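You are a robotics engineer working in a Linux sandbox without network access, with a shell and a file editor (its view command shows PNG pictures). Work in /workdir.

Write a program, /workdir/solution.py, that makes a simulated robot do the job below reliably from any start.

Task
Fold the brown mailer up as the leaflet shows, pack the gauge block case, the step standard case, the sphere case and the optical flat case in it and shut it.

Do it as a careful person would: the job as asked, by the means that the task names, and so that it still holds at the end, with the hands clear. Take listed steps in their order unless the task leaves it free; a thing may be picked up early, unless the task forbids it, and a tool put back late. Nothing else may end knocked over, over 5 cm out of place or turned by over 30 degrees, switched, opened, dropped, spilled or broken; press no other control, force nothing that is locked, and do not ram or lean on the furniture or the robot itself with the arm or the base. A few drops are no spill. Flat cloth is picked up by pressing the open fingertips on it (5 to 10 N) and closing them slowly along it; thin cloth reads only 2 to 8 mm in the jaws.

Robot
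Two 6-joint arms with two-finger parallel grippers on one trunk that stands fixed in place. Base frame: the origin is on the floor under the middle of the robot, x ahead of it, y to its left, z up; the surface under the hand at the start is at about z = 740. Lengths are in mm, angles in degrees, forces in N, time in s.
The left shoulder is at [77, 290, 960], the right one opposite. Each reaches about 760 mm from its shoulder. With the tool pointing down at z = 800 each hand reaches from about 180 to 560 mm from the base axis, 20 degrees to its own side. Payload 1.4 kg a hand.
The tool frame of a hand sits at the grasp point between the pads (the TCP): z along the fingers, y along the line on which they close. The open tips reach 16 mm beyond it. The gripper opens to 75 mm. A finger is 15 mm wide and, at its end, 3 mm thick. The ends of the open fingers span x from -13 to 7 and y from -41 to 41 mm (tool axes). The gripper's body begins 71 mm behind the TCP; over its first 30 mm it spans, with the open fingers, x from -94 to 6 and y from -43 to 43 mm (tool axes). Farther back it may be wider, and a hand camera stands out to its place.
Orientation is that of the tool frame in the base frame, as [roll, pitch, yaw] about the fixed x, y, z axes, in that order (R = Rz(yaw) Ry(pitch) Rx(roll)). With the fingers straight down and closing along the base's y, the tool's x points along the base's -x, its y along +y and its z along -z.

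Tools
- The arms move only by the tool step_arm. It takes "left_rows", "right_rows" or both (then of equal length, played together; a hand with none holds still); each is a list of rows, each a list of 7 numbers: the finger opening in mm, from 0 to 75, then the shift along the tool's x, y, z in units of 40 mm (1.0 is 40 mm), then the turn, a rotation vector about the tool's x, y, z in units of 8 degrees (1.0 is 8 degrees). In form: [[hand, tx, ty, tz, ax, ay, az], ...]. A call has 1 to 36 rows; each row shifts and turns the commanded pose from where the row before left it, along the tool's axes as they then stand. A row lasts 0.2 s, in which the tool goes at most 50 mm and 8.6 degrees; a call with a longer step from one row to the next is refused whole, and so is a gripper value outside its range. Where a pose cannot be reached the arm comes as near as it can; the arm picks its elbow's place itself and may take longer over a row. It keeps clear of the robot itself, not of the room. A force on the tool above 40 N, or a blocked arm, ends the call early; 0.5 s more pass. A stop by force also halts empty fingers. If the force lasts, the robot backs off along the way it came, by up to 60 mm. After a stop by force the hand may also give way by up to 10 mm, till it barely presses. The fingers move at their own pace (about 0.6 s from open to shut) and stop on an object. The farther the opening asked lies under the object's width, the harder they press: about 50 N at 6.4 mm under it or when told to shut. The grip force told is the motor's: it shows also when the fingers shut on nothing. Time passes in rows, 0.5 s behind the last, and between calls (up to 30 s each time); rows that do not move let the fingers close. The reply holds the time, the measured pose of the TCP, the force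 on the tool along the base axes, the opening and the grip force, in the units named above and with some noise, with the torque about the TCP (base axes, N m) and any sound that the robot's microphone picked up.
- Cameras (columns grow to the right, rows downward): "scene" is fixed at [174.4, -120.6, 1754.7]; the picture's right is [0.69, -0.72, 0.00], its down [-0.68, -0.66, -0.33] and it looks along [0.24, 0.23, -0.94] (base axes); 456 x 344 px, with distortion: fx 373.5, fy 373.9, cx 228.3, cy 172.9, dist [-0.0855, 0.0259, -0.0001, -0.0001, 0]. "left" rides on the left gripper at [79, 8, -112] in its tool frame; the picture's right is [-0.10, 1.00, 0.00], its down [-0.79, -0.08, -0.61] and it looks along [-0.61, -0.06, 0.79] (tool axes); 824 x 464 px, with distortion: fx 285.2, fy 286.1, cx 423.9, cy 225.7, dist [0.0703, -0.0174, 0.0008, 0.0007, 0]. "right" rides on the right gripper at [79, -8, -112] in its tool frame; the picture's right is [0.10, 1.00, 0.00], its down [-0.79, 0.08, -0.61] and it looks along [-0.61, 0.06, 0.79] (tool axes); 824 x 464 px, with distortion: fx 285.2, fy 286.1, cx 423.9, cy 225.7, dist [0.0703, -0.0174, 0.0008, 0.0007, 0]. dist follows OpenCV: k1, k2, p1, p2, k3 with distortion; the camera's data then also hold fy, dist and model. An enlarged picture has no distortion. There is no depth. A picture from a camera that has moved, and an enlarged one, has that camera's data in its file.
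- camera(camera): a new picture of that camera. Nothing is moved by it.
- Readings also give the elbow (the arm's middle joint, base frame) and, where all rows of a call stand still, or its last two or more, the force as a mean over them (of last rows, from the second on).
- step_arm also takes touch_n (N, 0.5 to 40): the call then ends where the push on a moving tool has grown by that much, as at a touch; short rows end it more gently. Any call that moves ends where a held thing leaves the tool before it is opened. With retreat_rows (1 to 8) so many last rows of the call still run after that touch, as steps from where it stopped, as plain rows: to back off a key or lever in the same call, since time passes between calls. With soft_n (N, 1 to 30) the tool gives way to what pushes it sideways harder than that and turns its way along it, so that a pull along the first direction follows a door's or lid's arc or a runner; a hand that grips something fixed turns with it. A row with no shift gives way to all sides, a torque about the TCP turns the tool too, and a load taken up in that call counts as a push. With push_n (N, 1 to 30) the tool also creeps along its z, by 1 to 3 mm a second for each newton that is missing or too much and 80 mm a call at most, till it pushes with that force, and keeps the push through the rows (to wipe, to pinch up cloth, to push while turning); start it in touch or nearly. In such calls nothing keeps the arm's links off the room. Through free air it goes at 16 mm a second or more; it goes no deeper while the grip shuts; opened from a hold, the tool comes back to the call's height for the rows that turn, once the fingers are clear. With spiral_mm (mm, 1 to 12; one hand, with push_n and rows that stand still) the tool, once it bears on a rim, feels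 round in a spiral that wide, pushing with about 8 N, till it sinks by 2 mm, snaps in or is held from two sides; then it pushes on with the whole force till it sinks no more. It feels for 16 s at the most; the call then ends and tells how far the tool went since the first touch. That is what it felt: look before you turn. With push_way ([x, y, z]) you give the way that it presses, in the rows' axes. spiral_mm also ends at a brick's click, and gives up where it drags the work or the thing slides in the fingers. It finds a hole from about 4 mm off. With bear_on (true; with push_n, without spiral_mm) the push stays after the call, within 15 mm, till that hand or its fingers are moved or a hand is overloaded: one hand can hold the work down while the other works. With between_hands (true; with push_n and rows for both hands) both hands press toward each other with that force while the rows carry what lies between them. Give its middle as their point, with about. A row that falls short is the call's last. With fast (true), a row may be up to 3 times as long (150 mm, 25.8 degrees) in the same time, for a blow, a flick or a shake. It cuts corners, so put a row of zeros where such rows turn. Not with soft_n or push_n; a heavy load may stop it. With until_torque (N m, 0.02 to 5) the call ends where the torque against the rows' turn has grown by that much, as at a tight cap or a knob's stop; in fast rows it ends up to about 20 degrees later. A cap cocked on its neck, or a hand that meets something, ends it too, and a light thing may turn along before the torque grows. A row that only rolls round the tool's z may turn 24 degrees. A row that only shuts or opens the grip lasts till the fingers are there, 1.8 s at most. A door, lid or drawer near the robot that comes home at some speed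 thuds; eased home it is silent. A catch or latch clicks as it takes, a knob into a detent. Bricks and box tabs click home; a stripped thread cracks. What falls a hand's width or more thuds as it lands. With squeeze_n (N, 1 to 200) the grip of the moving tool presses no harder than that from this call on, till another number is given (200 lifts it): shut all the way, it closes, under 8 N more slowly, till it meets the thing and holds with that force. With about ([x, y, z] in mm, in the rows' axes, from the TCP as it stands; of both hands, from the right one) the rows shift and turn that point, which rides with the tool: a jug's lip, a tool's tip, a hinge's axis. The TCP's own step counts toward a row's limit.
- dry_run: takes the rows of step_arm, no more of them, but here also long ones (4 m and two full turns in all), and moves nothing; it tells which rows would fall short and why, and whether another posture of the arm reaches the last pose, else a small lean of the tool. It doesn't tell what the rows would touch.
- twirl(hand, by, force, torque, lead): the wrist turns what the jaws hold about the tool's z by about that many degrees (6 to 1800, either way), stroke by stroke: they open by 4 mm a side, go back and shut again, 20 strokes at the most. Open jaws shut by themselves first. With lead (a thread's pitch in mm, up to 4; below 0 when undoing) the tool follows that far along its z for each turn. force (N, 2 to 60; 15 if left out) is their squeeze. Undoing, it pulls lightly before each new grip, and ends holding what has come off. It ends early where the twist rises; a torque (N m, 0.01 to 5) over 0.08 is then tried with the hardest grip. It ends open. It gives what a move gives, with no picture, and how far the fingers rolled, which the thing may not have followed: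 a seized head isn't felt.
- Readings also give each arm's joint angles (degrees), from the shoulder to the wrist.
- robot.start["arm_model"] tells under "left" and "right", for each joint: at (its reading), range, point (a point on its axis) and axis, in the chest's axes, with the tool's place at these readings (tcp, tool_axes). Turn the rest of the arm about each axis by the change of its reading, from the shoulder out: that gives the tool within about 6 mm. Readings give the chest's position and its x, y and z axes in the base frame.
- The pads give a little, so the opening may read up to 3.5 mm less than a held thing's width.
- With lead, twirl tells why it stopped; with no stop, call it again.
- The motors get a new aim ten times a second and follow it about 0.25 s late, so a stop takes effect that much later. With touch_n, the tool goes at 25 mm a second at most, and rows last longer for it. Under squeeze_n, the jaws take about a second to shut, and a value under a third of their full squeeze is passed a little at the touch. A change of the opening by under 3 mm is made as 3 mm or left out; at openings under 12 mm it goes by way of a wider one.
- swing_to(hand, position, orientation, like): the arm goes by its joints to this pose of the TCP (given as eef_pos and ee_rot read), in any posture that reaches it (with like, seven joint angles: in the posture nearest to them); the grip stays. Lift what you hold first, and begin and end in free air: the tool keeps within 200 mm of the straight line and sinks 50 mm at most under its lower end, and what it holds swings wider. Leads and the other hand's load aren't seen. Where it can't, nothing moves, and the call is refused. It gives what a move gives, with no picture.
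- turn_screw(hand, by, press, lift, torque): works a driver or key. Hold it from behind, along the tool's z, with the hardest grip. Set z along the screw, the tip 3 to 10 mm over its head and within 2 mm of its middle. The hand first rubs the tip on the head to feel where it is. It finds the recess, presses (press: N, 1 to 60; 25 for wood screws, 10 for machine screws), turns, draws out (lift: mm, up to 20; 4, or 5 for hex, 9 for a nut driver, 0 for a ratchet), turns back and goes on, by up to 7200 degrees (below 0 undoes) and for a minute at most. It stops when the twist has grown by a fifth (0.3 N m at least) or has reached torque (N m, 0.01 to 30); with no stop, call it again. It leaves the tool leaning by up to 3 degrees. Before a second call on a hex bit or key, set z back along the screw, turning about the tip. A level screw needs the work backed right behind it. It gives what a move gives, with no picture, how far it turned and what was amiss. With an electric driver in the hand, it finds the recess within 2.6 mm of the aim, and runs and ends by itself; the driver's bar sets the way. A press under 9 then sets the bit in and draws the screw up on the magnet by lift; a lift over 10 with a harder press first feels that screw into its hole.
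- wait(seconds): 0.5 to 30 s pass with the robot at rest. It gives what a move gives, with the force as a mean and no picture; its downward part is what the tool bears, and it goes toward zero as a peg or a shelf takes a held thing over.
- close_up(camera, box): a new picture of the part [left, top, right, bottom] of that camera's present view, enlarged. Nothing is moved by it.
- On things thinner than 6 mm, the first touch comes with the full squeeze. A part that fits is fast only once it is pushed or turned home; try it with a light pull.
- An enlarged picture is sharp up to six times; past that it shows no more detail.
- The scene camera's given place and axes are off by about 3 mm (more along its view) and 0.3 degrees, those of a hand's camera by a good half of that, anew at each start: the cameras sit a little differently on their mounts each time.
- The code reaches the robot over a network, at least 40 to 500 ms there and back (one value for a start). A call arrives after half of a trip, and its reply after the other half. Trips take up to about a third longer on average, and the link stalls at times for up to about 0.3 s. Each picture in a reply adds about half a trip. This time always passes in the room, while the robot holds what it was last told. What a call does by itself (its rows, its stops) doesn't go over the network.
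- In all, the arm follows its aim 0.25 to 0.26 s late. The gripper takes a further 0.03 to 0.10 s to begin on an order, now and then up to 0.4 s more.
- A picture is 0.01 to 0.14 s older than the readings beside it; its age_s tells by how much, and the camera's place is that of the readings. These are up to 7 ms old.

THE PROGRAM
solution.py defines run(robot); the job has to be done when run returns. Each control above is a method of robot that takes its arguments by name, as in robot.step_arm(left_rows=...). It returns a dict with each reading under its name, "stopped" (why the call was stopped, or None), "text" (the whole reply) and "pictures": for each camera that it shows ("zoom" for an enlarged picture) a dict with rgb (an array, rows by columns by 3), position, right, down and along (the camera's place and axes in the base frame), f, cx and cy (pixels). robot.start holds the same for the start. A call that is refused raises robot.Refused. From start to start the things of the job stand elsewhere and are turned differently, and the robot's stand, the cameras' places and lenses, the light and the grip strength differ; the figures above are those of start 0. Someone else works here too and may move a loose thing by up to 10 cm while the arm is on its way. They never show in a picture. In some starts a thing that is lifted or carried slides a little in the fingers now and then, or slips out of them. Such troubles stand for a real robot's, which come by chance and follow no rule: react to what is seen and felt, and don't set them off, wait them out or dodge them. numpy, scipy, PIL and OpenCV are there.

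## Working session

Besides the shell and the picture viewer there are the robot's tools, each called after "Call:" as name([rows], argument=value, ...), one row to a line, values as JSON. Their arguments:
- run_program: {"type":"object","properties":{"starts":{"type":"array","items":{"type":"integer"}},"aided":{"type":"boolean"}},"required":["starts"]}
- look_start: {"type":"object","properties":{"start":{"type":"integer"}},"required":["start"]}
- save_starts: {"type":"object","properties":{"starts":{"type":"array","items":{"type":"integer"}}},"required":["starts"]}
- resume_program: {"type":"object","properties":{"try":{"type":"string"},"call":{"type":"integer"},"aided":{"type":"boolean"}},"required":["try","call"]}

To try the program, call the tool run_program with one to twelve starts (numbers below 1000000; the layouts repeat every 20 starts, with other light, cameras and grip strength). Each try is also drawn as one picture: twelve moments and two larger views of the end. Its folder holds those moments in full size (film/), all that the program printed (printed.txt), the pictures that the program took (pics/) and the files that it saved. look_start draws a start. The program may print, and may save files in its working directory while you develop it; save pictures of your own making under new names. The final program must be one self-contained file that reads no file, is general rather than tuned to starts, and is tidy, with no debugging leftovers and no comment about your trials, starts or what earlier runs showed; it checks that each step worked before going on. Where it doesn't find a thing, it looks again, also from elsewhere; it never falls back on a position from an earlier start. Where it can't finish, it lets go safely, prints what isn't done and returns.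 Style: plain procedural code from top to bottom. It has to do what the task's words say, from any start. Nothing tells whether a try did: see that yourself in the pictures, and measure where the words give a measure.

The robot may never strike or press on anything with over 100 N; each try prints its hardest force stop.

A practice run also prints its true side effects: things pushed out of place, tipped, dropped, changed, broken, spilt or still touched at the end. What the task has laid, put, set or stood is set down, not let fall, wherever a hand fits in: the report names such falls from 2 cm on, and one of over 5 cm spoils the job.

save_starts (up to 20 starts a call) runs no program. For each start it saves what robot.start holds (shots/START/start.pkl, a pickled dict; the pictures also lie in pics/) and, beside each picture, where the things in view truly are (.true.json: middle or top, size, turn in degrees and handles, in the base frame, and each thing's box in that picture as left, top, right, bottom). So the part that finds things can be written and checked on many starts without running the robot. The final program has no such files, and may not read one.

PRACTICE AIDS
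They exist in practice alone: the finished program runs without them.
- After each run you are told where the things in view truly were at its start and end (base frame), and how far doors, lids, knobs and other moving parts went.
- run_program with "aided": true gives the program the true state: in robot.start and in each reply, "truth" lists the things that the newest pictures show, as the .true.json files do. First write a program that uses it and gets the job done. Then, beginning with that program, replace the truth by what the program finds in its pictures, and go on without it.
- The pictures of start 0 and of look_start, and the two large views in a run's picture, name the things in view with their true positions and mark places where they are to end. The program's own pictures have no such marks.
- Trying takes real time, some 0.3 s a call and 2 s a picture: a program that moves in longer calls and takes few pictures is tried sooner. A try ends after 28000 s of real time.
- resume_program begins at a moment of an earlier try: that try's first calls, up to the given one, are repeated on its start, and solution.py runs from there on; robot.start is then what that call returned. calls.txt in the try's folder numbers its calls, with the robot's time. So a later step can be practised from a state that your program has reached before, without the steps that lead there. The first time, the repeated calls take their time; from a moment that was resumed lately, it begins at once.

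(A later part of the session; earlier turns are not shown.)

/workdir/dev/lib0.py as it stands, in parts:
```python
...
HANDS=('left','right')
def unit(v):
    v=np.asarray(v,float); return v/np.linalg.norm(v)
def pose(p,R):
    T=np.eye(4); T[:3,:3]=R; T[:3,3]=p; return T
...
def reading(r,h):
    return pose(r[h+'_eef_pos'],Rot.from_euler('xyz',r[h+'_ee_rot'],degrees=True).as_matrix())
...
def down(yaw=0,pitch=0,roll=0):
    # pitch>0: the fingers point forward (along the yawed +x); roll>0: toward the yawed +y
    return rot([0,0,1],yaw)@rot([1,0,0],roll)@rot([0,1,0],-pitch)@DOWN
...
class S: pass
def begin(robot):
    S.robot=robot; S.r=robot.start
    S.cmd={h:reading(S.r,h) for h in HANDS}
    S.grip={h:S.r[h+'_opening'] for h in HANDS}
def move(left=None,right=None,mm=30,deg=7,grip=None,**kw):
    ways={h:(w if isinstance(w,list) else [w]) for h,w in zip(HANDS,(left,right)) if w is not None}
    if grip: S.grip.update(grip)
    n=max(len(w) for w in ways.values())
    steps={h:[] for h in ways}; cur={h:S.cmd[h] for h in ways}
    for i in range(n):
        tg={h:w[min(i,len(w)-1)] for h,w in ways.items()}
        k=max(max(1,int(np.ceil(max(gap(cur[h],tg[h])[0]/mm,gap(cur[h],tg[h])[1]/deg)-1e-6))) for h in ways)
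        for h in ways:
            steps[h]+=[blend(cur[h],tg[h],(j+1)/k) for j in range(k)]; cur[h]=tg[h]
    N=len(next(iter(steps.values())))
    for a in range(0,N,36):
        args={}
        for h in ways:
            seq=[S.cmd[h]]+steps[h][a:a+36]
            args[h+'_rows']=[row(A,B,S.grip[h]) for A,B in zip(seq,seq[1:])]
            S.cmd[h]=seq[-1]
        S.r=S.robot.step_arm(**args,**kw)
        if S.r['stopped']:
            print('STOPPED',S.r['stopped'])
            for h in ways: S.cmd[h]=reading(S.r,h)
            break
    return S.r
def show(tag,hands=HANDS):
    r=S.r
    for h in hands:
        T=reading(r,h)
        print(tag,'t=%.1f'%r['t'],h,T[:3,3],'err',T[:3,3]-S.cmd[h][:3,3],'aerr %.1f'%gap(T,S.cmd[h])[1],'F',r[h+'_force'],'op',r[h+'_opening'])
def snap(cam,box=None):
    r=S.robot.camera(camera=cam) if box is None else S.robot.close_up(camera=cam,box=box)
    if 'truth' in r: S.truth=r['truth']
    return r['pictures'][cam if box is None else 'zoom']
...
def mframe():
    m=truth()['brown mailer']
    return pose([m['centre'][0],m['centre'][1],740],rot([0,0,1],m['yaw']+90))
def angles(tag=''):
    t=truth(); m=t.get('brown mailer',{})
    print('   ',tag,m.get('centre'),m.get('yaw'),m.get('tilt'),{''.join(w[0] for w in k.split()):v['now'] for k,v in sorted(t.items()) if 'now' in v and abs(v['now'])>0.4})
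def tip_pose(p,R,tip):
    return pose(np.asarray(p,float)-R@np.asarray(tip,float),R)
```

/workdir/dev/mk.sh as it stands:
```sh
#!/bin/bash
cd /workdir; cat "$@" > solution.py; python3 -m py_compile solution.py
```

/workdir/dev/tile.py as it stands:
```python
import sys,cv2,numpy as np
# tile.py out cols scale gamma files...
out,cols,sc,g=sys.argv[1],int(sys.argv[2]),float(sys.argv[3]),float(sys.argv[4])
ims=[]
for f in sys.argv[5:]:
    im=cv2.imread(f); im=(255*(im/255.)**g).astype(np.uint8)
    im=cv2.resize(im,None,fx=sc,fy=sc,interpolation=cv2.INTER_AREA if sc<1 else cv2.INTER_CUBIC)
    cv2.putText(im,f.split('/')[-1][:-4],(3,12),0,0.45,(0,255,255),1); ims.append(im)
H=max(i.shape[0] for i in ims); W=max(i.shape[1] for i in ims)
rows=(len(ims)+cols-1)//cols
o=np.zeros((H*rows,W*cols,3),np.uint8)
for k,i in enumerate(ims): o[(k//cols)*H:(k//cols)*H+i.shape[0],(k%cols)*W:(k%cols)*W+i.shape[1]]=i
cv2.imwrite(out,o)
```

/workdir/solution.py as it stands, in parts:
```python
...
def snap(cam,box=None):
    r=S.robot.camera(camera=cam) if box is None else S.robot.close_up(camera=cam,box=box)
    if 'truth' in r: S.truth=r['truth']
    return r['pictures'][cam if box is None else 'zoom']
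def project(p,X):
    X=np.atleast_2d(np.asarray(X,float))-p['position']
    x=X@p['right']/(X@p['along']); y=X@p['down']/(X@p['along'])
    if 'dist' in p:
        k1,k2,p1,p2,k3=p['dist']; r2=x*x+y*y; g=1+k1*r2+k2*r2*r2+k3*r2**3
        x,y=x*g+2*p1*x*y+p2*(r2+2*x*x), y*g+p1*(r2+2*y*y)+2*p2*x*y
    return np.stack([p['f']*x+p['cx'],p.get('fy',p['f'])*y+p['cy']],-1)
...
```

Call:
run_program(starts=[0], aided=true)

```text
start 0: the program ran to its end; ended at 40 s after 21 calls; force stops 0; side effects: cal box is still touched; picture: runs/008_start0/film.png
truly, at the start (base frame, mm): brown mailer middle [403.0, 18.0, 741.0], turned -92.0 degrees; gauge block case middle [297.0, 298.0, 750.0], turned -86.0 degrees; brown mailer inside top [407.0, 18.0, 743.0], turned -92.0 degrees; step standard case middle [411.0, 315.0, 749.0], turned 153.0 degrees; sphere case middle [566.0, -237.0, 752.0], turned 96.0 degrees; optical flat case middle [372.0, -298.0, 749.0], turned -82.0 degrees; brown mailer right front ear middle [317.0, -87.0, 741.0], turned to -0.0 degrees (shut 90.0, open 0.0); brown mailer right wall top middle [397.0, -132.0, 741.0], turned to 0.0 degrees (shut 90.0, open 0.0); brown mailer right inner wall middle [395.0, -163.0, 741.0], turned to 0.0 degrees (shut 90.0, open 0.0); brown mailer right outer wall middle [398.0, -99.0, 741.0], turned to -0.0 degrees (shut 90.0, open 0.0); brown mailer left front ear middle [326.0, 130.0, 741.0], turned to -0.0 degrees (shut 90.0, open 0.0); brown mailer front wall middle [321.0, 22.0, 741.0], turned to 0.0 degrees (shut 90.0, open 0.0); brown mailer left outer wall middle [408.0, 136.0, 741.0], turned to -0.0 degrees (shut 90.0, open 0.0); brown mailer left wall top middle [410.0,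 168.0, 741.0], turned to 0.0 degrees (shut 90.0, open 0.0); brown mailer left inner wall middle [411.0, 200.0, 741.0], turned to 0.0 degrees (shut 90.0, open 0.0); brown mailer right back ear middle [480.0, -94.0, 741.0], turned to 0.0 degrees (shut 90.0, open 0.0)
truly, at the end (base frame, mm): brown mailer middle [403.0, 18.0, 741.0], turned -93.0 degrees; gauge block case middle [297.0, 298.0, 750.0], turned -86.0 degrees; brown mailer inside top [407.0, 18.0, 743.0], turned -93.0 degrees; step standard case middle [411.0, 315.0, 749.0], turned 153.0 degrees; sphere case middle [566.0, -237.0, 752.0], turned 96.0 degrees; optical flat case middle [372.0, -298.0, 749.0], turned -82.0 degrees; brown mailer right inner wall middle [396.0, -158.0, 758.0], turned to 28.1 degrees (shut 90.0, open 0.0); brown mailer left outer wall middle [409.0, 136.0, 741.0], turned to 0.0 degrees (shut 90.0, open 0.0); brown mailer front wall middle [321.0, 22.0, 742.0], turned to 0.0 degrees (shut 90.0, open 0.0); brown mailer back wall middle [486.0, 15.0, 741.0], turned to 0.0 degrees (shut 90.0, open 0.0); brown mailer right wall top middle [397.0, -131.0, 742.0], turned to 5.9 degrees (shut 90.0, open 0.0); brown mailer left front ear middle [327.0, 131.0, 742.0], turned to 0.0 degrees (shut 90.0, open 0.0); brown mailer left back ear middle [490.0, 123.0, 741.0], turned to 0.0 degrees (shut 90.0, open 0.0); brown mailer right outer wall middle [398.0, -99.0, 741.0], turned to 0.0 degrees (shut 90.0, open 0.0); brown mailer left wall top middle [410.0, 168.0, 742.0], turned to -0.0 degrees (shut 90.0, open 0.0); brown mailer right back ear middle [480.0, -94.0, 742.0], turned to 0.0 degrees (shut 90.0, open 0.0)
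truly, parts that move: brown mailer right front ear turns from 90 (shut) to 0 (open) degrees: -0 at the start, -0 to -0 on the way, 0 at the end; brown mailer right wall top turns from 90 (shut) to 0 (open) degrees: 0 at the start, 0 to 19.3 on the way, 5.9 at the end; brown mailer right inner wall turns from 90 (shut) to 0 (open) degrees: 0 at the start, 0 to 58.1 on the way, 28.1 at the end; brown mailer right outer wall turns from 90 (shut) to 0 (open) degrees: -0 at the start, -0 to 4 on the way, 0 at the end; brown mailer left front ear turns from 90 (shut) to 0 (open) degrees: -0 at the start, -0 to -0 on the way, 0 at the end; brown mailer front wall turns from 90 (shut) to 0 (open) degrees: 0 at the start, 0 to 0 on the way, 0 at the end; brown mailer left outer wall turns from 90 (shut) to 0 (open) degrees: -0 at the start, -0 to -0 on the way, 0 at the end; brown mailer left wall top turns from 90 (shut) to 0 (open) degrees: 0 at the start, 0 to 0 on the way, -0 at the end
STOPPED stopped in row 12 (left hand): the force on the tool changed by as much as was asked; the commanded pose now lies on the row's line, as far along as the tool got
STOPPED stopped in row 11 (right hand): the force on the tool changed by as much as was asked; the commanded pose now lies on the row's line, as far along as the tool got
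touch t=12.7 left [404.4  57.  759.5] err [ 0.3 -0.4 -2.8] aerr 0.5 F [-3.3, 0.4, 18.8] op 0.0
touch t=12.7 right [ 399.3 -176.8  770.4] err [0. 0. 0.] aerr 0.0 F [-0.3, -0.2, -0.5] op 75.0
slide t=14.9 right [ 397.4 -158.   768.2] err [ -0.  -15.9  -1.3] aerr 3.0 F [-2.4, -4.2, 2.0] op 75.0
     [403.0, 18.0, 741.0] -92.0 0 {}
lift t=16.3 right [ 395.3 -148.3  779.6] err [-2.1 -6.2 -4.9] aerr 1.4 F [1.4, 0.9, -0.8] op 75.0
     [403.0, 18.0, 741.0] -93.0 0 {'row': 0.7}
back t=18.6 right [ 398.1 -177.4  769.7] err [ 1.9 -0.3  2.2] aerr 0.5 F [-1.9, -0.1, 2.8] op 75.0
     [403.0, 18.0, 741.0] -93.0 0 {'row': 0.7}
slide t=21.1 right [ 396.2 -159.9  769.6] err [-0.9 -7.8  0.1] aerr 0.9 F [-1.7, -1.1, -0.3] op 75.0
     [403.0, 18.0, 741.0] -93.0 0 {'row': 0.6}
slide t=22.3 right [ 395.9 -158.2  767.8] err [ -1.5 -16.1  -1.7] aerr 3.0 F [-0.5, -5.7, 3.4] op 75.0
     [403.0, 18.0, 741.0] -93.0 0 {'row': 0.6}
slide t=23.5 right [ 395.9 -156.8  767.1] err [ -1.9 -24.7  -2.4] aerr 4.9 F [-1.8, -5.2, 1.6] op 75.0
     [403.0, 18.0, 741.0] -93.0 0 {'row': 0.5}
lift 20 t=25.7 right [ 396.3 -154.2  778.2] err [ -1.9 -34.1 -12.3] aerr 7.0 F [0.5, -7.5, -0.5] op 75.0
     [403.0, 18.0, 741.0] -93.0 0 {'riw': 3.6, 'row': 2.7, 'rwt': 3.9}
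lift 40 t=27.6 right [ 396.8 -143.   801.7] err [ -1.8 -34.8  -8.8] aerr 7.5 F [-0.1, -6.7, 2.1] op 75.0
     [403.0, 18.0, 741.0] -93.0 0 {'riw': 21.4, 'rwt': 18.2}
lift 60 t=29.4 right [ 398.  -113.   821.8] err [ -1.  -16.8  -8.7] aerr 4.0 F [-0.8, -2.2, 0.0] op 75.0
     [403.0, 18.0, 741.0] -93.0 0 {'riw': 57.9, 'row': 2.5, 'rwt': 19.3}
     [403.0, 18.0, 741.0] -93.0 0 {'riw': 57.9, 'row': 2.5, 'rwt': 19.3}
end t=29.4 left [404.6  57.1 759.4] err [ 0.5 -0.3 -2.9] aerr 0.8 F [-2.0, -0.2, 20.9] op 0.0
end t=29.4 right [ 398.  -113.   821.8] err [ -1.  -16.8  -8.7] aerr 4.0 F [-0.8, -2.2, 0.0] op 75.0
back t=33.4 right [ 397.1 -178.3  826. ] err [ 0.9 -1.2 -4.5] aerr 0.4 F [-0.1, -0.1, -0.7] op 75.0
     [403.0, 18.0, 741.0] -93.0 0 {'riw': 28.1, 'rwt': 5.9}
     [403.0, 18.0, 741.0] -93.0 0 {'riw': 28.1, 'rwt': 5.9}
```

```bash
cd /workdir; cat > dev/e4.py <<'EOF'
def hold(h,T,n=20):
    up=T.copy(); up[2,3]+=22; dn=T.copy(); dn[2,3]-=20
    move(**{h:up}); move(**{h:dn},mm=3,touch_n=5)
    way=S.cmd[h][:3,:3].T@np.array([0,0,-1.])
    S.r=S.robot.step_arm(**{h+'_rows':[[S.grip[h],0,0,0,0,0,0]]*8},push_n=n,bear_on=True,push_way=[float(x) for x in way])
    S.cmd[h]=reading(S.r,h)
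def run(robot):
    begin(robot)
    M=mframe()
    Rl=down(-90,35)
    L=lambda u,v,w: M@tip_pose([u,v,w],Rl,[6,0,16])
    def Rt(u,v,w,roll=-15,tip=(6,37.5,16)): return M@tip_pose([u,v,w],down(90,25,roll),tip)
    move(left=L(25,50,120),right=Rt(-125,-35,120))
    hold('left',L(25,50,0)); show('hold',['left'])
    move(right=Rt(-125,-35,20))
    move(right=Rt(-125,-35,-20),mm=3,touch_n=4); show('touch')
    w0=(np.linalg.inv(M)@reading(S.r,'right')@np.array([6,37.5,16,1]))[2]; print(w0)
    snap('right'); snap('scene')
    move(right=Rt(-85,-35,w0-1),mm=5); show('slide',['right']); angles()
    for u,w in ((-85,12),(-85,24),(-80,36)):
        move(right=Rt(u,-35,w0+w),mm=5); show('lift',['right']); angles()
    snap('right'); snap('scene')
    move(right=Rt(-125,-35,w0+36),mm=8); angles('released')
EOF
python3 - <<'EOF'
import sys; sys.path.insert(0,'/workdir/dev')
from lib0 import *
print(down(90,25,-15)*10)
EOF
```

```text
[[ 1.1 -9.7  2.3]
 [-9.1  0.   4.2]
 [-4.1 -2.6 -8.8]]
```

```bash
cd /workdir; cat >> dev/lib0.py <<'EOF'
def hold(h,T,n=20):
    up=T.copy(); up[2,3]+=22; dn=T.copy(); dn[2,3]-=20
    move(**{h:up}); move(**{h:dn},mm=3,touch_n=5)
    way=S.cmd[h][:3,:3].T@np.array([0,0,-1.])
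    S.r=S.robot.step_arm(**{h+'_rows':[[S.grip[h],0,0,0,0,0,0]]*8},push_n=n,bear_on=True,push_way=[float(x) for x in way])
    S.cmd[h]=reading(S.r,h)
EOF
sed -i "s/print('STOPPED',S.r\['stopped'\])/if 'as was asked' not in S.r['stopped']: print('STOPPED',S.r['stopped'])/" dev/lib0.py
cat > dev/e4.py <<'EOF'
def run(robot):
    begin(robot)
    M=mframe()
    Rl=down(-90,35)
    L=lambda u,v,w: M@tip_pose([u,v,w],Rl,[6,0,16])
    def Rt(u,v,w,roll=-15,tip=(6,37.5,16)): return M@tip_pose([u,v,w],down(90,25,roll),tip)
    move(left=L(50,70,120),right=Rt(-125,-35,120))
    hold('left',L(50,70,0)); show('hold',['left'])
    move(right=Rt(-125,-35,20))
    move(right=Rt(-125,-35,-20),mm=3,touch_n=4); show('touch')
    w0=(np.linalg.inv(M)@reading(S.r,'right')@np.array([6,37.5,16,1]))[2]; print(w0)
    snap('right'); snap('scene')
    move(right=Rt(-85,-35,w0-1),mm=5); show('slide',['right']); angles()
    for u,w in ((-85,12),(-85,24),(-80,36)):
        move(right=Rt(u,-35,w0+w),mm=5); show('lift',['right']); angles()
    snap('right'); snap('scene')
    move(right=Rt(-125,-35,w0+36),mm=8); angles('released')
    move(right=Rt(-125,-35,w0+80),mm=15)
    def P(a,r=42): 
        a=np.radians(a); return Rt(-54-r*np.cos(a),-35,w0+1+r*np.sin(a),-25,(6,0,16))
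    move(right=Rt(-150,-35,w0+60,-25,(6,0,16)),grip={'right':0})
    move(right=Rt(-150,-35,w0+12,-25,(6,0,16)))
    for top in (60,90,120,150,185):
        move(right=[P(a) for a in range(20,top+1,10)],mm=8); show('fold %d'%top,['right']); angles()
        if top==120: snap('right')
        move(right=[P(a) for a in range(top,19,-10)]+[Rt(-135,-35,w0+12,-25,(6,0,16))],mm=12); angles('released')
    S.r=robot.wait(seconds=20); angles('later')
EOF
dev/mk.sh dev/lib0.py dev/e4.py
```

```text
(no output)
```

Call:
run_program(starts=[0], aided=true)

```text
start 0: the program ran to its end; ended at 91 s after 30 calls; force stops 0; side effects: cal box is still touched; picture: runs/009_start0/film.png
truly, at the start (base frame, mm): brown mailer middle [403.0, 18.0, 741.0], turned -92.0 degrees; gauge block case middle [297.0, 298.0, 750.0], turned -86.0 degrees; brown mailer inside top [407.0, 18.0, 743.0], turned -92.0 degrees; step standard case middle [411.0, 315.0, 749.0], turned 153.0 degrees; sphere case middle [566.0, -237.0, 752.0], turned 96.0 degrees; optical flat case middle [372.0, -298.0, 749.0], turned -82.0 degrees; brown mailer right front ear middle [317.0, -87.0, 741.0], turned to -0.0 degrees (shut 90.0, open 0.0); brown mailer right wall top middle [397.0, -132.0, 741.0], turned to 0.0 degrees (shut 90.0, open 0.0); brown mailer right inner wall middle [395.0, -163.0, 741.0], turned to 0.0 degrees (shut 90.0, open 0.0); brown mailer right outer wall middle [398.0, -99.0, 741.0], turned to -0.0 degrees (shut 90.0, open 0.0); brown mailer left front ear middle [326.0, 130.0, 741.0], turned to -0.0 degrees (shut 90.0, open 0.0); brown mailer front wall middle [321.0, 22.0, 741.0], turned to 0.0 degrees (shut 90.0, open 0.0); brown mailer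 left outer wall middle [408.0, 136.0, 741.0], turned to -0.0 degrees (shut 90.0, open 0.0); brown mailer left wall top middle [410.0, 168.0, 741.0], turned to 0.0 degrees (shut 90.0, open 0.0); brown mailer left inner wall middle [411.0, 200.0, 741.0], turned to 0.0 degrees (shut 90.0, open 0.0); brown mailer right back ear middle [480.0, -94.0, 741.0], turned to 0.0 degrees (shut 90.0, open 0.0)
truly, at the end (base frame, mm): brown mailer middle [412.0, 8.0, 741.0], turned -91.0 degrees; gauge block case middle [297.0, 298.0, 750.0], turned -86.0 degrees; brown mailer inside top [416.0, 8.0, 743.0], turned -91.0 degrees; step standard case middle [411.0, 315.0, 749.0], turned 153.0 degrees; sphere case middle [566.0, -237.0, 752.0], turned 96.0 degrees; optical flat case middle [372.0, -298.0, 749.0], turned -82.0 degrees; brown mailer left back ear middle [495.0, 115.0, 742.0], turned to 0.1 degrees (shut 90.0, open 0.0); brown mailer left outer wall middle [413.0, 125.0, 742.0], turned to 0.1 degrees (shut 90.0, open 0.0); brown mailer front wall middle [329.0, 9.0, 742.0], turned to 0.4 degrees (shut 90.0, open 0.0); brown mailer back wall middle [495.0, 7.0, 741.0], turned to 0.0 degrees (shut 90.0, open 0.0); brown mailer left wall top middle [414.0, 158.0, 742.0], turned to -0.0 degrees (shut 90.0, open 0.0); brown mailer right front ear middle [328.0, -99.0, 742.0], turned to -0.0 degrees (shut 90.0, open 0.0); brown mailer left inner wall middle [415.0, 189.0, 742.0], turned to -0.0 degrees (shut 90.0, open 0.0); brown mailer left lid wing middle [578.0, 103.0, 742.0], turned to 0.0 degrees (shut 90.0, open 0.0); brown mailer left front ear middle [332.0, 118.0, 742.0], turned to 0.0 degrees (shut 90.0, open 0.0); brown mailer lid middle [576.0, 5.0, 742.0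], turned to -0.0 degrees (shut 90.0, open 0.0)
truly, parts that move: brown mailer right front ear turns from 90 (shut) to 0 (open) degrees: -0 at the start, -0 to -0 on the way, -0 at the end; brown mailer right wall top turns from 90 (shut) to 0 (open) degrees: 0 at the start, 0 to 0 on the way, -0 at the end; brown mailer right inner wall turns from 90 (shut) to 0 (open) degrees: 0 at the start, 0 to 0 on the way, 0 at the end; brown mailer right outer wall turns from 90 (shut) to 0 (open) degrees: -0 at the start, -0 to 0.2 on the way, 0.2 at the end; brown mailer left front ear turns from 90 (shut) to 0 (open) degrees: -0 at the start, -0 to -0 on the way, 0 at the end; brown mailer front wall turns from 90 (shut) to 0 (open) degrees: 0 at the start, 0 to 1.2 on the way, 0.4 at the end; brown mailer left outer wall turns from 90 (shut) to 0 (open) degrees: -0 at the start, -0 to 0.1 on the way, 0.1 at the end; brown mailer left wall top turns from 90 (shut) to 0 (open) degrees: 0 at the start, 0 to 0 on the way, -0 at the end
hold t=10.4 left [455.5  88.8 756.3] err [0. 0. 0.] aerr 0.0 F [-5.4, 6.5, 16.8] op 75.0
touch t=15.1 left [457.   87.1 755.8] err [ 1.5 -1.7 -0.5] aerr 1.0 F [-4.1, 7.0, 19.3] op 75.0
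touch t=15.1 right [311.4 -14.2 764.8] err [0. 0. 0.] aerr 0.0 F [0.6, -0.6, -0.1] op 75.0
-1.538562492490911
slide t=18.4 right [326.4 -17.  762.5] err [-22.2  -0.6  -1.1] aerr 5.0 F [-4.5, -0.7, 3.6] op 75.0
     [406.0, 14.0, 741.0] -92.0 0 {}
lift t=19.8 right [329.5 -19.9 765.2] err [-19.1  -3.5 -11.4] aerr 4.2 F [-2.0, 0.9, -1.1] op 75.0
     [409.0, 12.0, 741.0] -91.0 0 {'fw': 1.2}
lift t=21.2 right [344.8 -17.8 782.9] err [-3.8 -1.4 -5.7] aerr 1.2 F [-0.4, 0.9, -0.6] op 75.0
     [410.0, 11.0, 741.0] -91.0 0 {'fw': 0.5}
lift t=22.6 right [349.1 -18.9 795.2] err [-4.5 -2.3 -5.4] aerr 1.0 F [1.1, -0.1, -1.6] op 75.0
     [410.0, 11.0, 741.0] -91.0 0 {'fw': 0.5}
    released [410.0, 10.0, 741.0] -91.0 0 {'fw': 0.5}
fold 60 t=32.8 right [323.8 -19.1 787.9] err [ 4.2 -3.7 -3.4] aerr 1.4 F [-0.2, 0.3, -0.7] op 0.0
     [411.0, 10.0, 741.0] -91.0 0 {'fw': 0.5}
    released [411.0, 10.0, 741.0] -91.0 0 {'fw': 0.5}
fold 90 t=38.9 right [346.1 -17.3 797.9] err [ 5.5 -1.1  1. ] aerr 0.8 F [-0.9, -0.4, 0.1] op 0.0
     [411.0, 10.0, 741.0] -91.0 0 {'fw': 0.5}
    released [411.0, 10.0, 741.0] -91.0 0 {'fw': 0.5}
fold 120 t=46.1 right [365.6 -18.5 792.5] err [ 4.  -1.6  1.2] aerr 0.9 F [-1.6, -0.8, 0.3] op 0.0
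     [411.0, 10.0, 741.0] -91.0 0 {'fw': 0.5}
    released [411.0, 9.0, 741.0] -91.0 0 {'fw': 0.5}
fold 150 t=55.2 right [377.3 -19.9 775.4] err [ 0.4 -2.5 -0.5] aerr 1.4 F [-0.9, -0.5, 0.3] op 0.0
     [411.0, 9.0, 741.0] -91.0 0 {'fw': 0.5}
    released [411.0, 9.0, 741.0] -91.0 0 {'fw': 0.5}
fold 185 t=64.8 right [384.5 -20.9 753.7] err [ 2.  -3.3 -1.2] aerr 1.2 F [-0.6, -0.9, 1.0] op 0.0
     [411.0, 9.0, 741.0] -91.0 0 {'fw': 0.5}
    released [411.0, 9.0, 741.0] -91.0 0 {'fw': 0.5}
    later [412.0, 8.0, 741.0] -91.0 0 {}
```

```bash
cd /workdir
python3 - <<'EOF'
import json,numpy as np,collections
acc=collections.defaultdict(list)
for s in range(20):
    d={}
    for c in ['scene','left','right']:
        for t in json.load(open(f'shots/{s}/pics/000_{c}.true.json'))['things']: d[t['name'].replace('brown mailer ','')]=t
    m=d['brown mailer']; c=np.array(m['centre'][:2])
    a=np.radians(m['yaw']+90)
    # refine yaw from the side walls
    es=[]
    for n,sg in (('left inner wall',1),('right inner wall',-1),('left wall top',1),('right wall top',-1)):
        if n in d:
            q=(np.array(d[n]['centre'][:2])-c)*sg; es.append(np.arctan2(q[1],q[0])-np.pi/2)
    if es: a=np.mean(es)
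    R=np.array([[np.cos(a),np.sin(a)],[-np.sin(a),np.cos(a)]])
    for n,t in d.items():
        if 'pivot' in t:
            p=R@(np.array(t['pivot'][:2])-c); q=R@(np.array(t['centre'][:2])-c)
            acc[n.replace('left ','').replace('right ','')].append([p[0],abs(p[1]),q[0],abs(q[1]),t['pivot'][2],t['shut_open'][0]])
for n,v in acc.items(): print(n,len(v),np.round(np.mean(v,0),2))
import pickle
for s in range(20):
    st=pickle.load(open(f'shots/{s}/start.pkl','rb'))
    p=st['pictures']
    print(s,st['left_eef_pos'],st['right_eef_pos'],st['chest position'],p['scene']['position'],p['scene']['f'],p['scene']['rgb'].shape,p['left']['f'],p['left']['rgb'].shape)
EOF
```

```text
front ear 35 [-83.81  84.91 -81.49 108.7  741.    90.  ]
wall top 33 [1.1000e-01 1.4626e+02 5.0000e-02 1.4987e+02 7.4100e+02 9.0000e+01]
inner wall 33 [2.4000e-01 1.5307e+02 6.0000e-02 1.8163e+02 7.4100e+02 9.0000e+01]
outer wall 33 [1.2000e-01 8.8350e+01 1.1000e-01 1.1747e+02 7.4100e+02 9.0000e+01]
front wall 16 [-5.401e+01  3.900e-01 -8.267e+01  3.700e-01  7.410e+02  9.000e+01]
back ear 22 [ 83.81  84.91  81.78 108.65 741.    90.  ]
back wall 6 [5.379e+01 2.900e-01 8.301e+01 2.200e-01 7.410e+02 9.000e+01]
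lid wing 5 [162.67  77.07 164.89  98.03 741.    90.  ]
lid 2 [1.1172e+02 6.0000e-02 1.6418e+02 2.0000e-01 7.4100e+02 9.0000e+01]
0 [306.6, 128.7, 1003.3] [306.8, -132.5, 982.3] [-0.0, 0.1, 959.9] [ 174.4 -120.6 1754.7] 373.5 (344, 456, 3) 285.2 (464, 824, 3)
1 [350.1, 256.4, 950.8] [317.1, -105.0, 950.7] [0.1, -0.1, 959.9] [  73.  -609.9 1367.7] 396.9 (344, 456, 3) 285.2 (464, 824, 3)
2 [337.5, 205.2, 951.2] [286.1, -424.2, 979.0] [0.0, -0.1, 959.8] [ 280.9 -318.5 1750.4] 388.2 (344, 456, 3) 285.2 (464, 824, 3)
3 [305.3, 252.7, 1003.6] [269.7, -43.8, 983.5] [0.0, 0.1, 960.0] [ 329.1   26.6 1811. ] 391.4 (344, 456, 3) 285.2 (464, 824, 3)
4 [291.0, 165.2, 1011.5] [343.8, -504.0, 950.8] [-0.0, -0.0, 960.0] [ 225.5  -81.3 1842.7] 330.1 (344, 456, 3) 285.2 (464, 824, 3)
5 [282.6, 179.3, 997.8] [358.1, -478.3, 949.4] [-0.1, 0.0, 960.0] [ 135.8  -73.8 1795.1] 324.5 (344, 456, 3) 285.2 (464, 824, 3)
6 [313.5, 111.0, 951.2] [313.6, -114.1, 988.7] [0.0, -0.0, 960.1] [  59.6 -606.4 1460.2] 366.9 (344, 456, 3) 285.2 (464, 824, 3)
7 [360.0, 162.8, 950.5] [312.0, -116.3, 951.0] [-0.2, 0.1, 960.1] [ 158.1  -24.2 1749.9] 308.2 (344, 456, 3) 285.2 (464, 824, 3)
8 [309.4, 123.5, 951.3] [317.1, -101.5, 950.6] [0.0, 0.0, 960.1] [ 174.5  -42.2 1711.2] 333.0 (344, 456, 3) 285.2 (464, 824, 3)
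9 [309.3, 243.8, 950.7] [270.3, -43.9, 1000.3] [0.0, 0.1, 960.0] [ 260.8 -628.8 1408.9] 380.3 (344, 456, 3) 285.2 (464, 824, 3)
10 [359.4, 165.8, 951.7] [360.7, -161.4, 950.5] [0.1, 0.2, 960.0] [  65.   -25.8 1754.1] 290.7 (344, 456, 3) 285.2 (464, 824, 3)
11 [358.8, 162.6, 953.8] [260.9, -81.7, 988.2] [0.1, -0.1, 960.1] [  49.9 -638.9 1397.4] 417.5 (344, 456, 3) 285.2 (464, 824, 3)
12 [307.4, 125.4, 951.5] [261.7, -75.6, 1005.3] [0.0, 0.1, 959.8] [ 164.  -619.  1488.4] 420.8 (344, 456, 3) 285.2 (464, 824, 3)
13 [304.9, 249.1, 1002.2] [363.9, -469.5, 949.3] [0.2, -0.0, 960.1] [  94.4 -418.4 1674.1] 295.9 (344, 456, 3) 285.2 (464, 824, 3)
14 [330.5, 214.7, 977.7] [270.4, -33.6, 951.0] [0.0, 0.0, 960.1] [ 351.4 -591.5 1450.7] 375.5 (344, 456, 3) 285.2 (464, 824, 3)
15 [292.7, 160.6, 1024.6] [321.7, -89.7, 950.7] [-0.0, -0.1, 960.0] [ 226.2 -579.1 1540.3] 345.1 (344, 456, 3) 285.2 (464, 824, 3)
16 [331.9, 216.3, 950.4] [265.1, -61.9, 995.9] [0.1, 0.2, 960.1] [ 246.7  -79.2 1757.7] 393.3 (344, 456, 3) 285.2 (464, 824, 3)
17 [381.6, 232.8, 949.3] [325.9, -71.8, 950.0] [-0.0, 0.1, 960.0] [ 147.8 -653.7 1415.9] 349.4 (344, 456, 3) 285.2 (464, 824, 3)
18 [299.4, 150.3, 1006.6] [313.9, -112.6, 951.0] [0.1, 0.0, 960.0] [ 219.1 -627.2 1476.3] 312.6 (344, 456, 3) 285.2 (464, 824, 3)
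19 [309.2, 124.5, 951.4] [342.9, -195.7, 950.6] [0.1, 0.1, 960.1] [ 282.4 -709.1 1423.2] 366.0 (344, 456, 3) 285.2 (464, 824, 3)
```

```bash
cd /workdir; cat > dev/colors.py <<'EOF'
import sys,json; sys.path.insert(0,'dev')
from lib0 import *
np.set_printoptions(precision=2,suppress=True,linewidth=200)
rows=[]
for s in range(20):
    st=pickle.load(open(f'shots/{s}/start.pkl','rb'))
    line=f'{s:2d}'
    for c in ('scene','left','right'):
        im=cv2.GaussianBlur(st['pictures'][c]['rgb'],(0,0),1.5).astype(np.float32)+1
        L=np.log(im); a=L[...,0]-L[...,2]; b=L[...,1]-(L[...,0]+L[...,2])/2; y=im.mean(2)
        br=(a>0.35)&(y>40)&(b>-0.1); bl=(a<-0.18)&(y>60); dk=(y<45)&(abs(a)<0.35)
        f=lambda m:'%5.2f %5.2f %3d'%(np.median(a[m]),np.median(b[m]),np.median(y[m])) if m.sum()>200 else ' '*15
        line+=' | '+f(br)+' ; '+f(bl)+' ; '+f(dk)
    print(line)
EOF
python3 dev/colors.py
```

```text
 0 |  0.50  0.08  63 ; -0.19  0.07  81 ; -0.15  0.05  34 |  0.45  0.08  63 ; -0.22  0.06  87 ; -0.25  0.07  24 |  0.41  0.08  69 ; -0.25  0.07  97 ; -0.27  0.07  31
 1 |  0.45  0.07  69 ; -0.21  0.04  92 ; -0.24  0.05  29 |  0.41  0.09  78 ; -0.35  0.06 104 ; -0.32  0.08  41 |  0.36  0.07  69 ; -0.32  0.05  92 ; -0.27  0.06  36
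 2 |  0.36  0.07  76 ; -0.30  0.05  99 ; -0.29  0.04  38 |                 ; -0.36  0.03  93 ; -0.27  0.04  40 |  0.36  0.08  77 ; -0.31  0.06  98 ; -0.26  0.09  38
 3 |  0.39  0.10  61 ; -0.37  0.07  96 ; -0.31  0.06  41 |  0.35  0.09  70 ; -0.34  0.07  91 ; -0.28  0.09  37 |  0.37  0.08  74 ; -0.32  0.06 109 ; -0.29  0.08  39
 4 |  0.41  0.05  88 ; -0.24  0.03 109 ; -0.22  0.01  37 |  0.41  0.05  93 ; -0.24  0.03 113 ; -0.27  0.03  30 |  0.43  0.05  98 ; -0.22  0.03 123 ; -0.28  0.03  32
 5 |  0.40  0.07  67 ; -0.27  0.05  85 ; -0.22  0.03  38 |  0.37  0.07  68 ; -0.31  0.06  83 ; -0.25  0.07  37 |  0.40  0.05  69 ; -0.28  0.04  90 ; -0.26  0.03  33
 6 |  0.45  0.06  87 ; -0.20  0.03 125 ; -0.23  0.02  35 |  0.40  0.06 103 ; -0.24  0.04 133 ; -0.30  0.04  34 |  0.46  0.06  85 ; -0.20  0.04 117 ; -0.24  0.04  29
 7 |  0.41  0.06  75 ; -0.25  0.04 102 ; -0.23  0.03  37 |  0.37  0.06  84 ; -0.29  0.05 105 ; -0.28  0.05  35 |  0.36  0.09  83 ; -0.30  0.07 104 ; -0.26  0.07  36
 8 |  0.38  0.07  70 ; -0.28  0.05  98 ; -0.28  0.04  38 |  0.38  0.07  76 ; -0.28  0.05  97 ; -0.24  0.05  35 |  0.38  0.08  70 ; -0.29  0.07  95 ; -0.24  0.07  35
 9 |  0.41  0.09  85 ; -0.25  0.07 114 ; -0.29  0.07  37 |  0.38  0.07  71 ; -0.28  0.05  95 ; -0.25  0.07  37 |  0.41  0.07  58 ; -0.27  0.05  86 ; -0.19  0.08  34
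10 |  0.58  0.06  78 ;                 ;  0.00  0.02  36 |  0.54  0.08  81 ; -0.21  0.06  68 ; -0.19  0.08  29 |  0.46  0.08  74 ; -0.21  0.06  97 ; -0.26  0.06  29
11 |  0.44  0.07  67 ; -0.23  0.05  96 ; -0.24  0.04  31 |  0.52  0.10  67 ; -0.19  0.09  72 ; -0.16  0.10  25 |  0.36  0.07  62 ; -0.32  0.05  87 ; -0.25  0.05  35
12 |  0.40  0.08  57 ; -0.27  0.06  87 ; -0.27  0.06  29 |  0.42  0.06  68 ; -0.25  0.04  94 ; -0.22  0.04  33 |  0.41  0.07  72 ; -0.33  0.05 106 ; -0.29  0.06  40
13 |  0.44  0.08  65 ; -0.24  0.06  81 ; -0.20  0.05  33 |  0.42  0.07  77 ; -0.24  0.05  97 ; -0.24  0.07  33 |  0.42  0.07  71 ; -0.26  0.05  93 ; -0.24  0.05  32
14 |  0.45  0.06  67 ; -0.21  0.04  93 ; -0.24  0.04  30 |  0.51  0.06  77 ; -0.20  0.05  74 ; -0.21  0.05  27 |  0.44  0.06  89 ; -0.21  0.04 125 ; -0.27  0.05  32
15 |  0.43  0.07  78 ; -0.22  0.04 110 ; -0.23  0.04  35 |  0.45  0.05  88 ; -0.20  0.03 121 ; -0.24  0.03  29 |  0.37  0.06  84 ; -0.28  0.04 119 ; -0.28  0.04  37
16 |  0.50  0.08  67 ; -0.19  0.06  83 ; -0.16  0.05  34 |  0.52  0.07  63 ; -0.19  0.06  73 ; -0.17  0.06  23 |  0.51  0.08  73 ; -0.19  0.07  82 ; -0.19  0.07  26
17 |  0.42  0.08  64 ; -0.25  0.06  88 ; -0.22  0.05  32 |  0.40  0.06  82 ; -0.26  0.05 103 ; -0.28  0.06  32 |  0.46  0.06  64 ; -0.21  0.04  83 ; -0.22  0.05  25
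18 |  0.39  0.08  76 ; -0.27  0.06 104 ; -0.28  0.05  37 |  0.45  0.08  76 ; -0.22  0.06 101 ; -0.24  0.07  29 |  0.37  0.07  76 ; -0.28  0.05 103 ; -0.26  0.05  35
19 |  0.42  0.07  79 ; -0.24  0.05 108 ; -0.24  0.05  34 |  0.41  0.08  78 ; -0.26  0.06 100 ; -0.26  0.07  29 |  0.39  0.06  93 ; -0.25  0.04 124 ; -0.27  0.06  35
```

```bash
cd /workdir; cat > dev/kin.py <<'EOF'
JOINTS=[0,1,3,4,5,6]
def skew_turn(axis,a):
    x,y,z=axis; c,s=np.cos(a),np.sin(a); C=1-c
    return np.array([[c+x*x*C,x*y*C-z*s,x*z*C+y*s],[y*x*C+z*s,c+y*y*C,y*z*C-x*s],[z*x*C-y*s,z*y*C+x*s,c+z*z*C]])
def make_arm(start,h):
    m=start['arm_model'][h]; c=np.array(start['chest position'])
    U,_,V=np.linalg.svd(np.array(m['tool_axes']).T)
    return dict(at=np.array(m['at'])[JOINTS],range=np.array(m['range'])[JOINTS],point=np.array(m['point'])[JOINTS]+c,
        axis=np.array([unit(m['axis'][j]) for j in JOINTS]),tool=pose(np.array(m['tcp'])+c,U@V))
def fk(arm,q):
    R,p=np.eye(3),np.zeros(3); axes=[]; points=[]
    for a,c,d in zip(arm['axis'],arm['point'],np.radians(q-arm['at'])):
        axes.append(R@a); points.append(R@c+p)
        Q=skew_turn(a,d); p=p+R@(c-Q@c); R=R@Q
    return pose(p,R)@arm['tool'],np.array(axes),np.array(points)
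def jac(axes,points,p):
    return np.vstack([np.cross(axes,p-points).T,axes.T])
def ik(arm,T,q=None):
    q=np.array([15.,45,80,50,90,0]) if q is None else np.array(q,float)
    W=np.array([1,1,1,150,150,150.])
    for _ in range(40):
        F,axes,points=fk(arm,q)
        e=np.r_[T[:3,3]-F[:3,3],Rot.from_matrix(T[:3,:3]@F[:3,:3].T).as_rotvec()]*W
        if np.abs(e).max()<0.02: break
        J=jac(axes,points,F[:3,3])*W[:,None]
        d=np.degrees(np.linalg.solve(J.T@J+25*np.eye(6),J.T@e))
        q=np.clip(q+d*min(1,25/np.abs(d).max()),arm['range'][:,0],arm['range'][:,1])
    return q,np.linalg.norm(e)
def joints(r,h): return np.array(r[h+'_joint angles'])[JOINTS]
EOF
cat > dev/e5.py <<'EOF'
def run(robot):
    begin(robot)
    M=mframe(); rng=np.random.default_rng(1)
    arms={h:make_arm(robot.start,h) for h in HANDS}
    park={'left':pose([260,400,1000],down(0)),'right':pose([260,-400,1000],down(0))}
    move(**park,grip={'left':0,'right':0}); 
    data=[('scene',S.r,snap('scene'),None)]
    for h,s in (('left',1),('right',-1)):
        n=0
        while n<22:
            T=M@tip_pose([rng.uniform(-110,120),s*rng.uniform(-60,200),rng.uniform(50,170)],down(-s*rng.uniform(-20,110),rng.uniform(-10,35),rng.uniform(-25,25)),[0,0,16])
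            q,e=ik(arms[h],T)
            if e>0.5 or (np.minimum(q-arms[h]['range'][:,0],arms[h]['range'][:,1]-q)<5).any(): continue
            move(**{h:T},mm=40,deg=8); S.r=robot.wait(seconds=0.5)
            data.append((h,S.r,snap(h),S.cmd[h].copy())); n+=1
        move(**{h:park[h]},mm=40,deg=8)
    st={k:v for k,v in robot.start.items() if k!='pictures'}
    pickle.dump((st,data),open('calib.pkl','wb'))
EOF
dev/mk.sh dev/lib0.py dev/kin.py dev/e5.py; python3 - <<'EOF'
import sys; sys.path.insert(0,'/workdir')
from solution import *
st=pickle.load(open('/workdir/shots/0/start.pkl','rb'))
for h in HANDS:
    a=make_arm(st,h); print(fk(a,joints(st,h))[0][:3]*[100,100,100,1], reading(st,h)[:3]*[100,100,100,1])
    t=time.time(); print(ik(a,pose([400,0,760],down(0))),time.time()-t)
EOF
```

```text
[[-100.     0.3   -0.8  307. ]
 [   0.3  100.     0.   128.8]
 [   0.8    0.  -100.  1003.2]] [[-100.     0.3   -0.9  306.6]
 [   0.3  100.     0.   128.7]
 [   0.9    0.  -100.  1003.3]]
(array([38. , 61. , 63.1, 55.9, 90. , 38. ]), np.float64(0.002742508949633769)) 0.00481724739074707
[[-100.     0.3   -0.3  306.9]
 [   0.3  100.     0.2 -132.5]
 [   0.3    0.2 -100.   982.3]] [[-100.     0.3   -0.3  306.8]
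 [   0.3  100.     0.2 -132.5]
 [   0.3    0.2 -100.   982.3]]
(array([38. , 60.9, 63.2, 55.9, 90. , 38. ]), np.float64(0.0027024939966737763)) 0.003976583480834961
```

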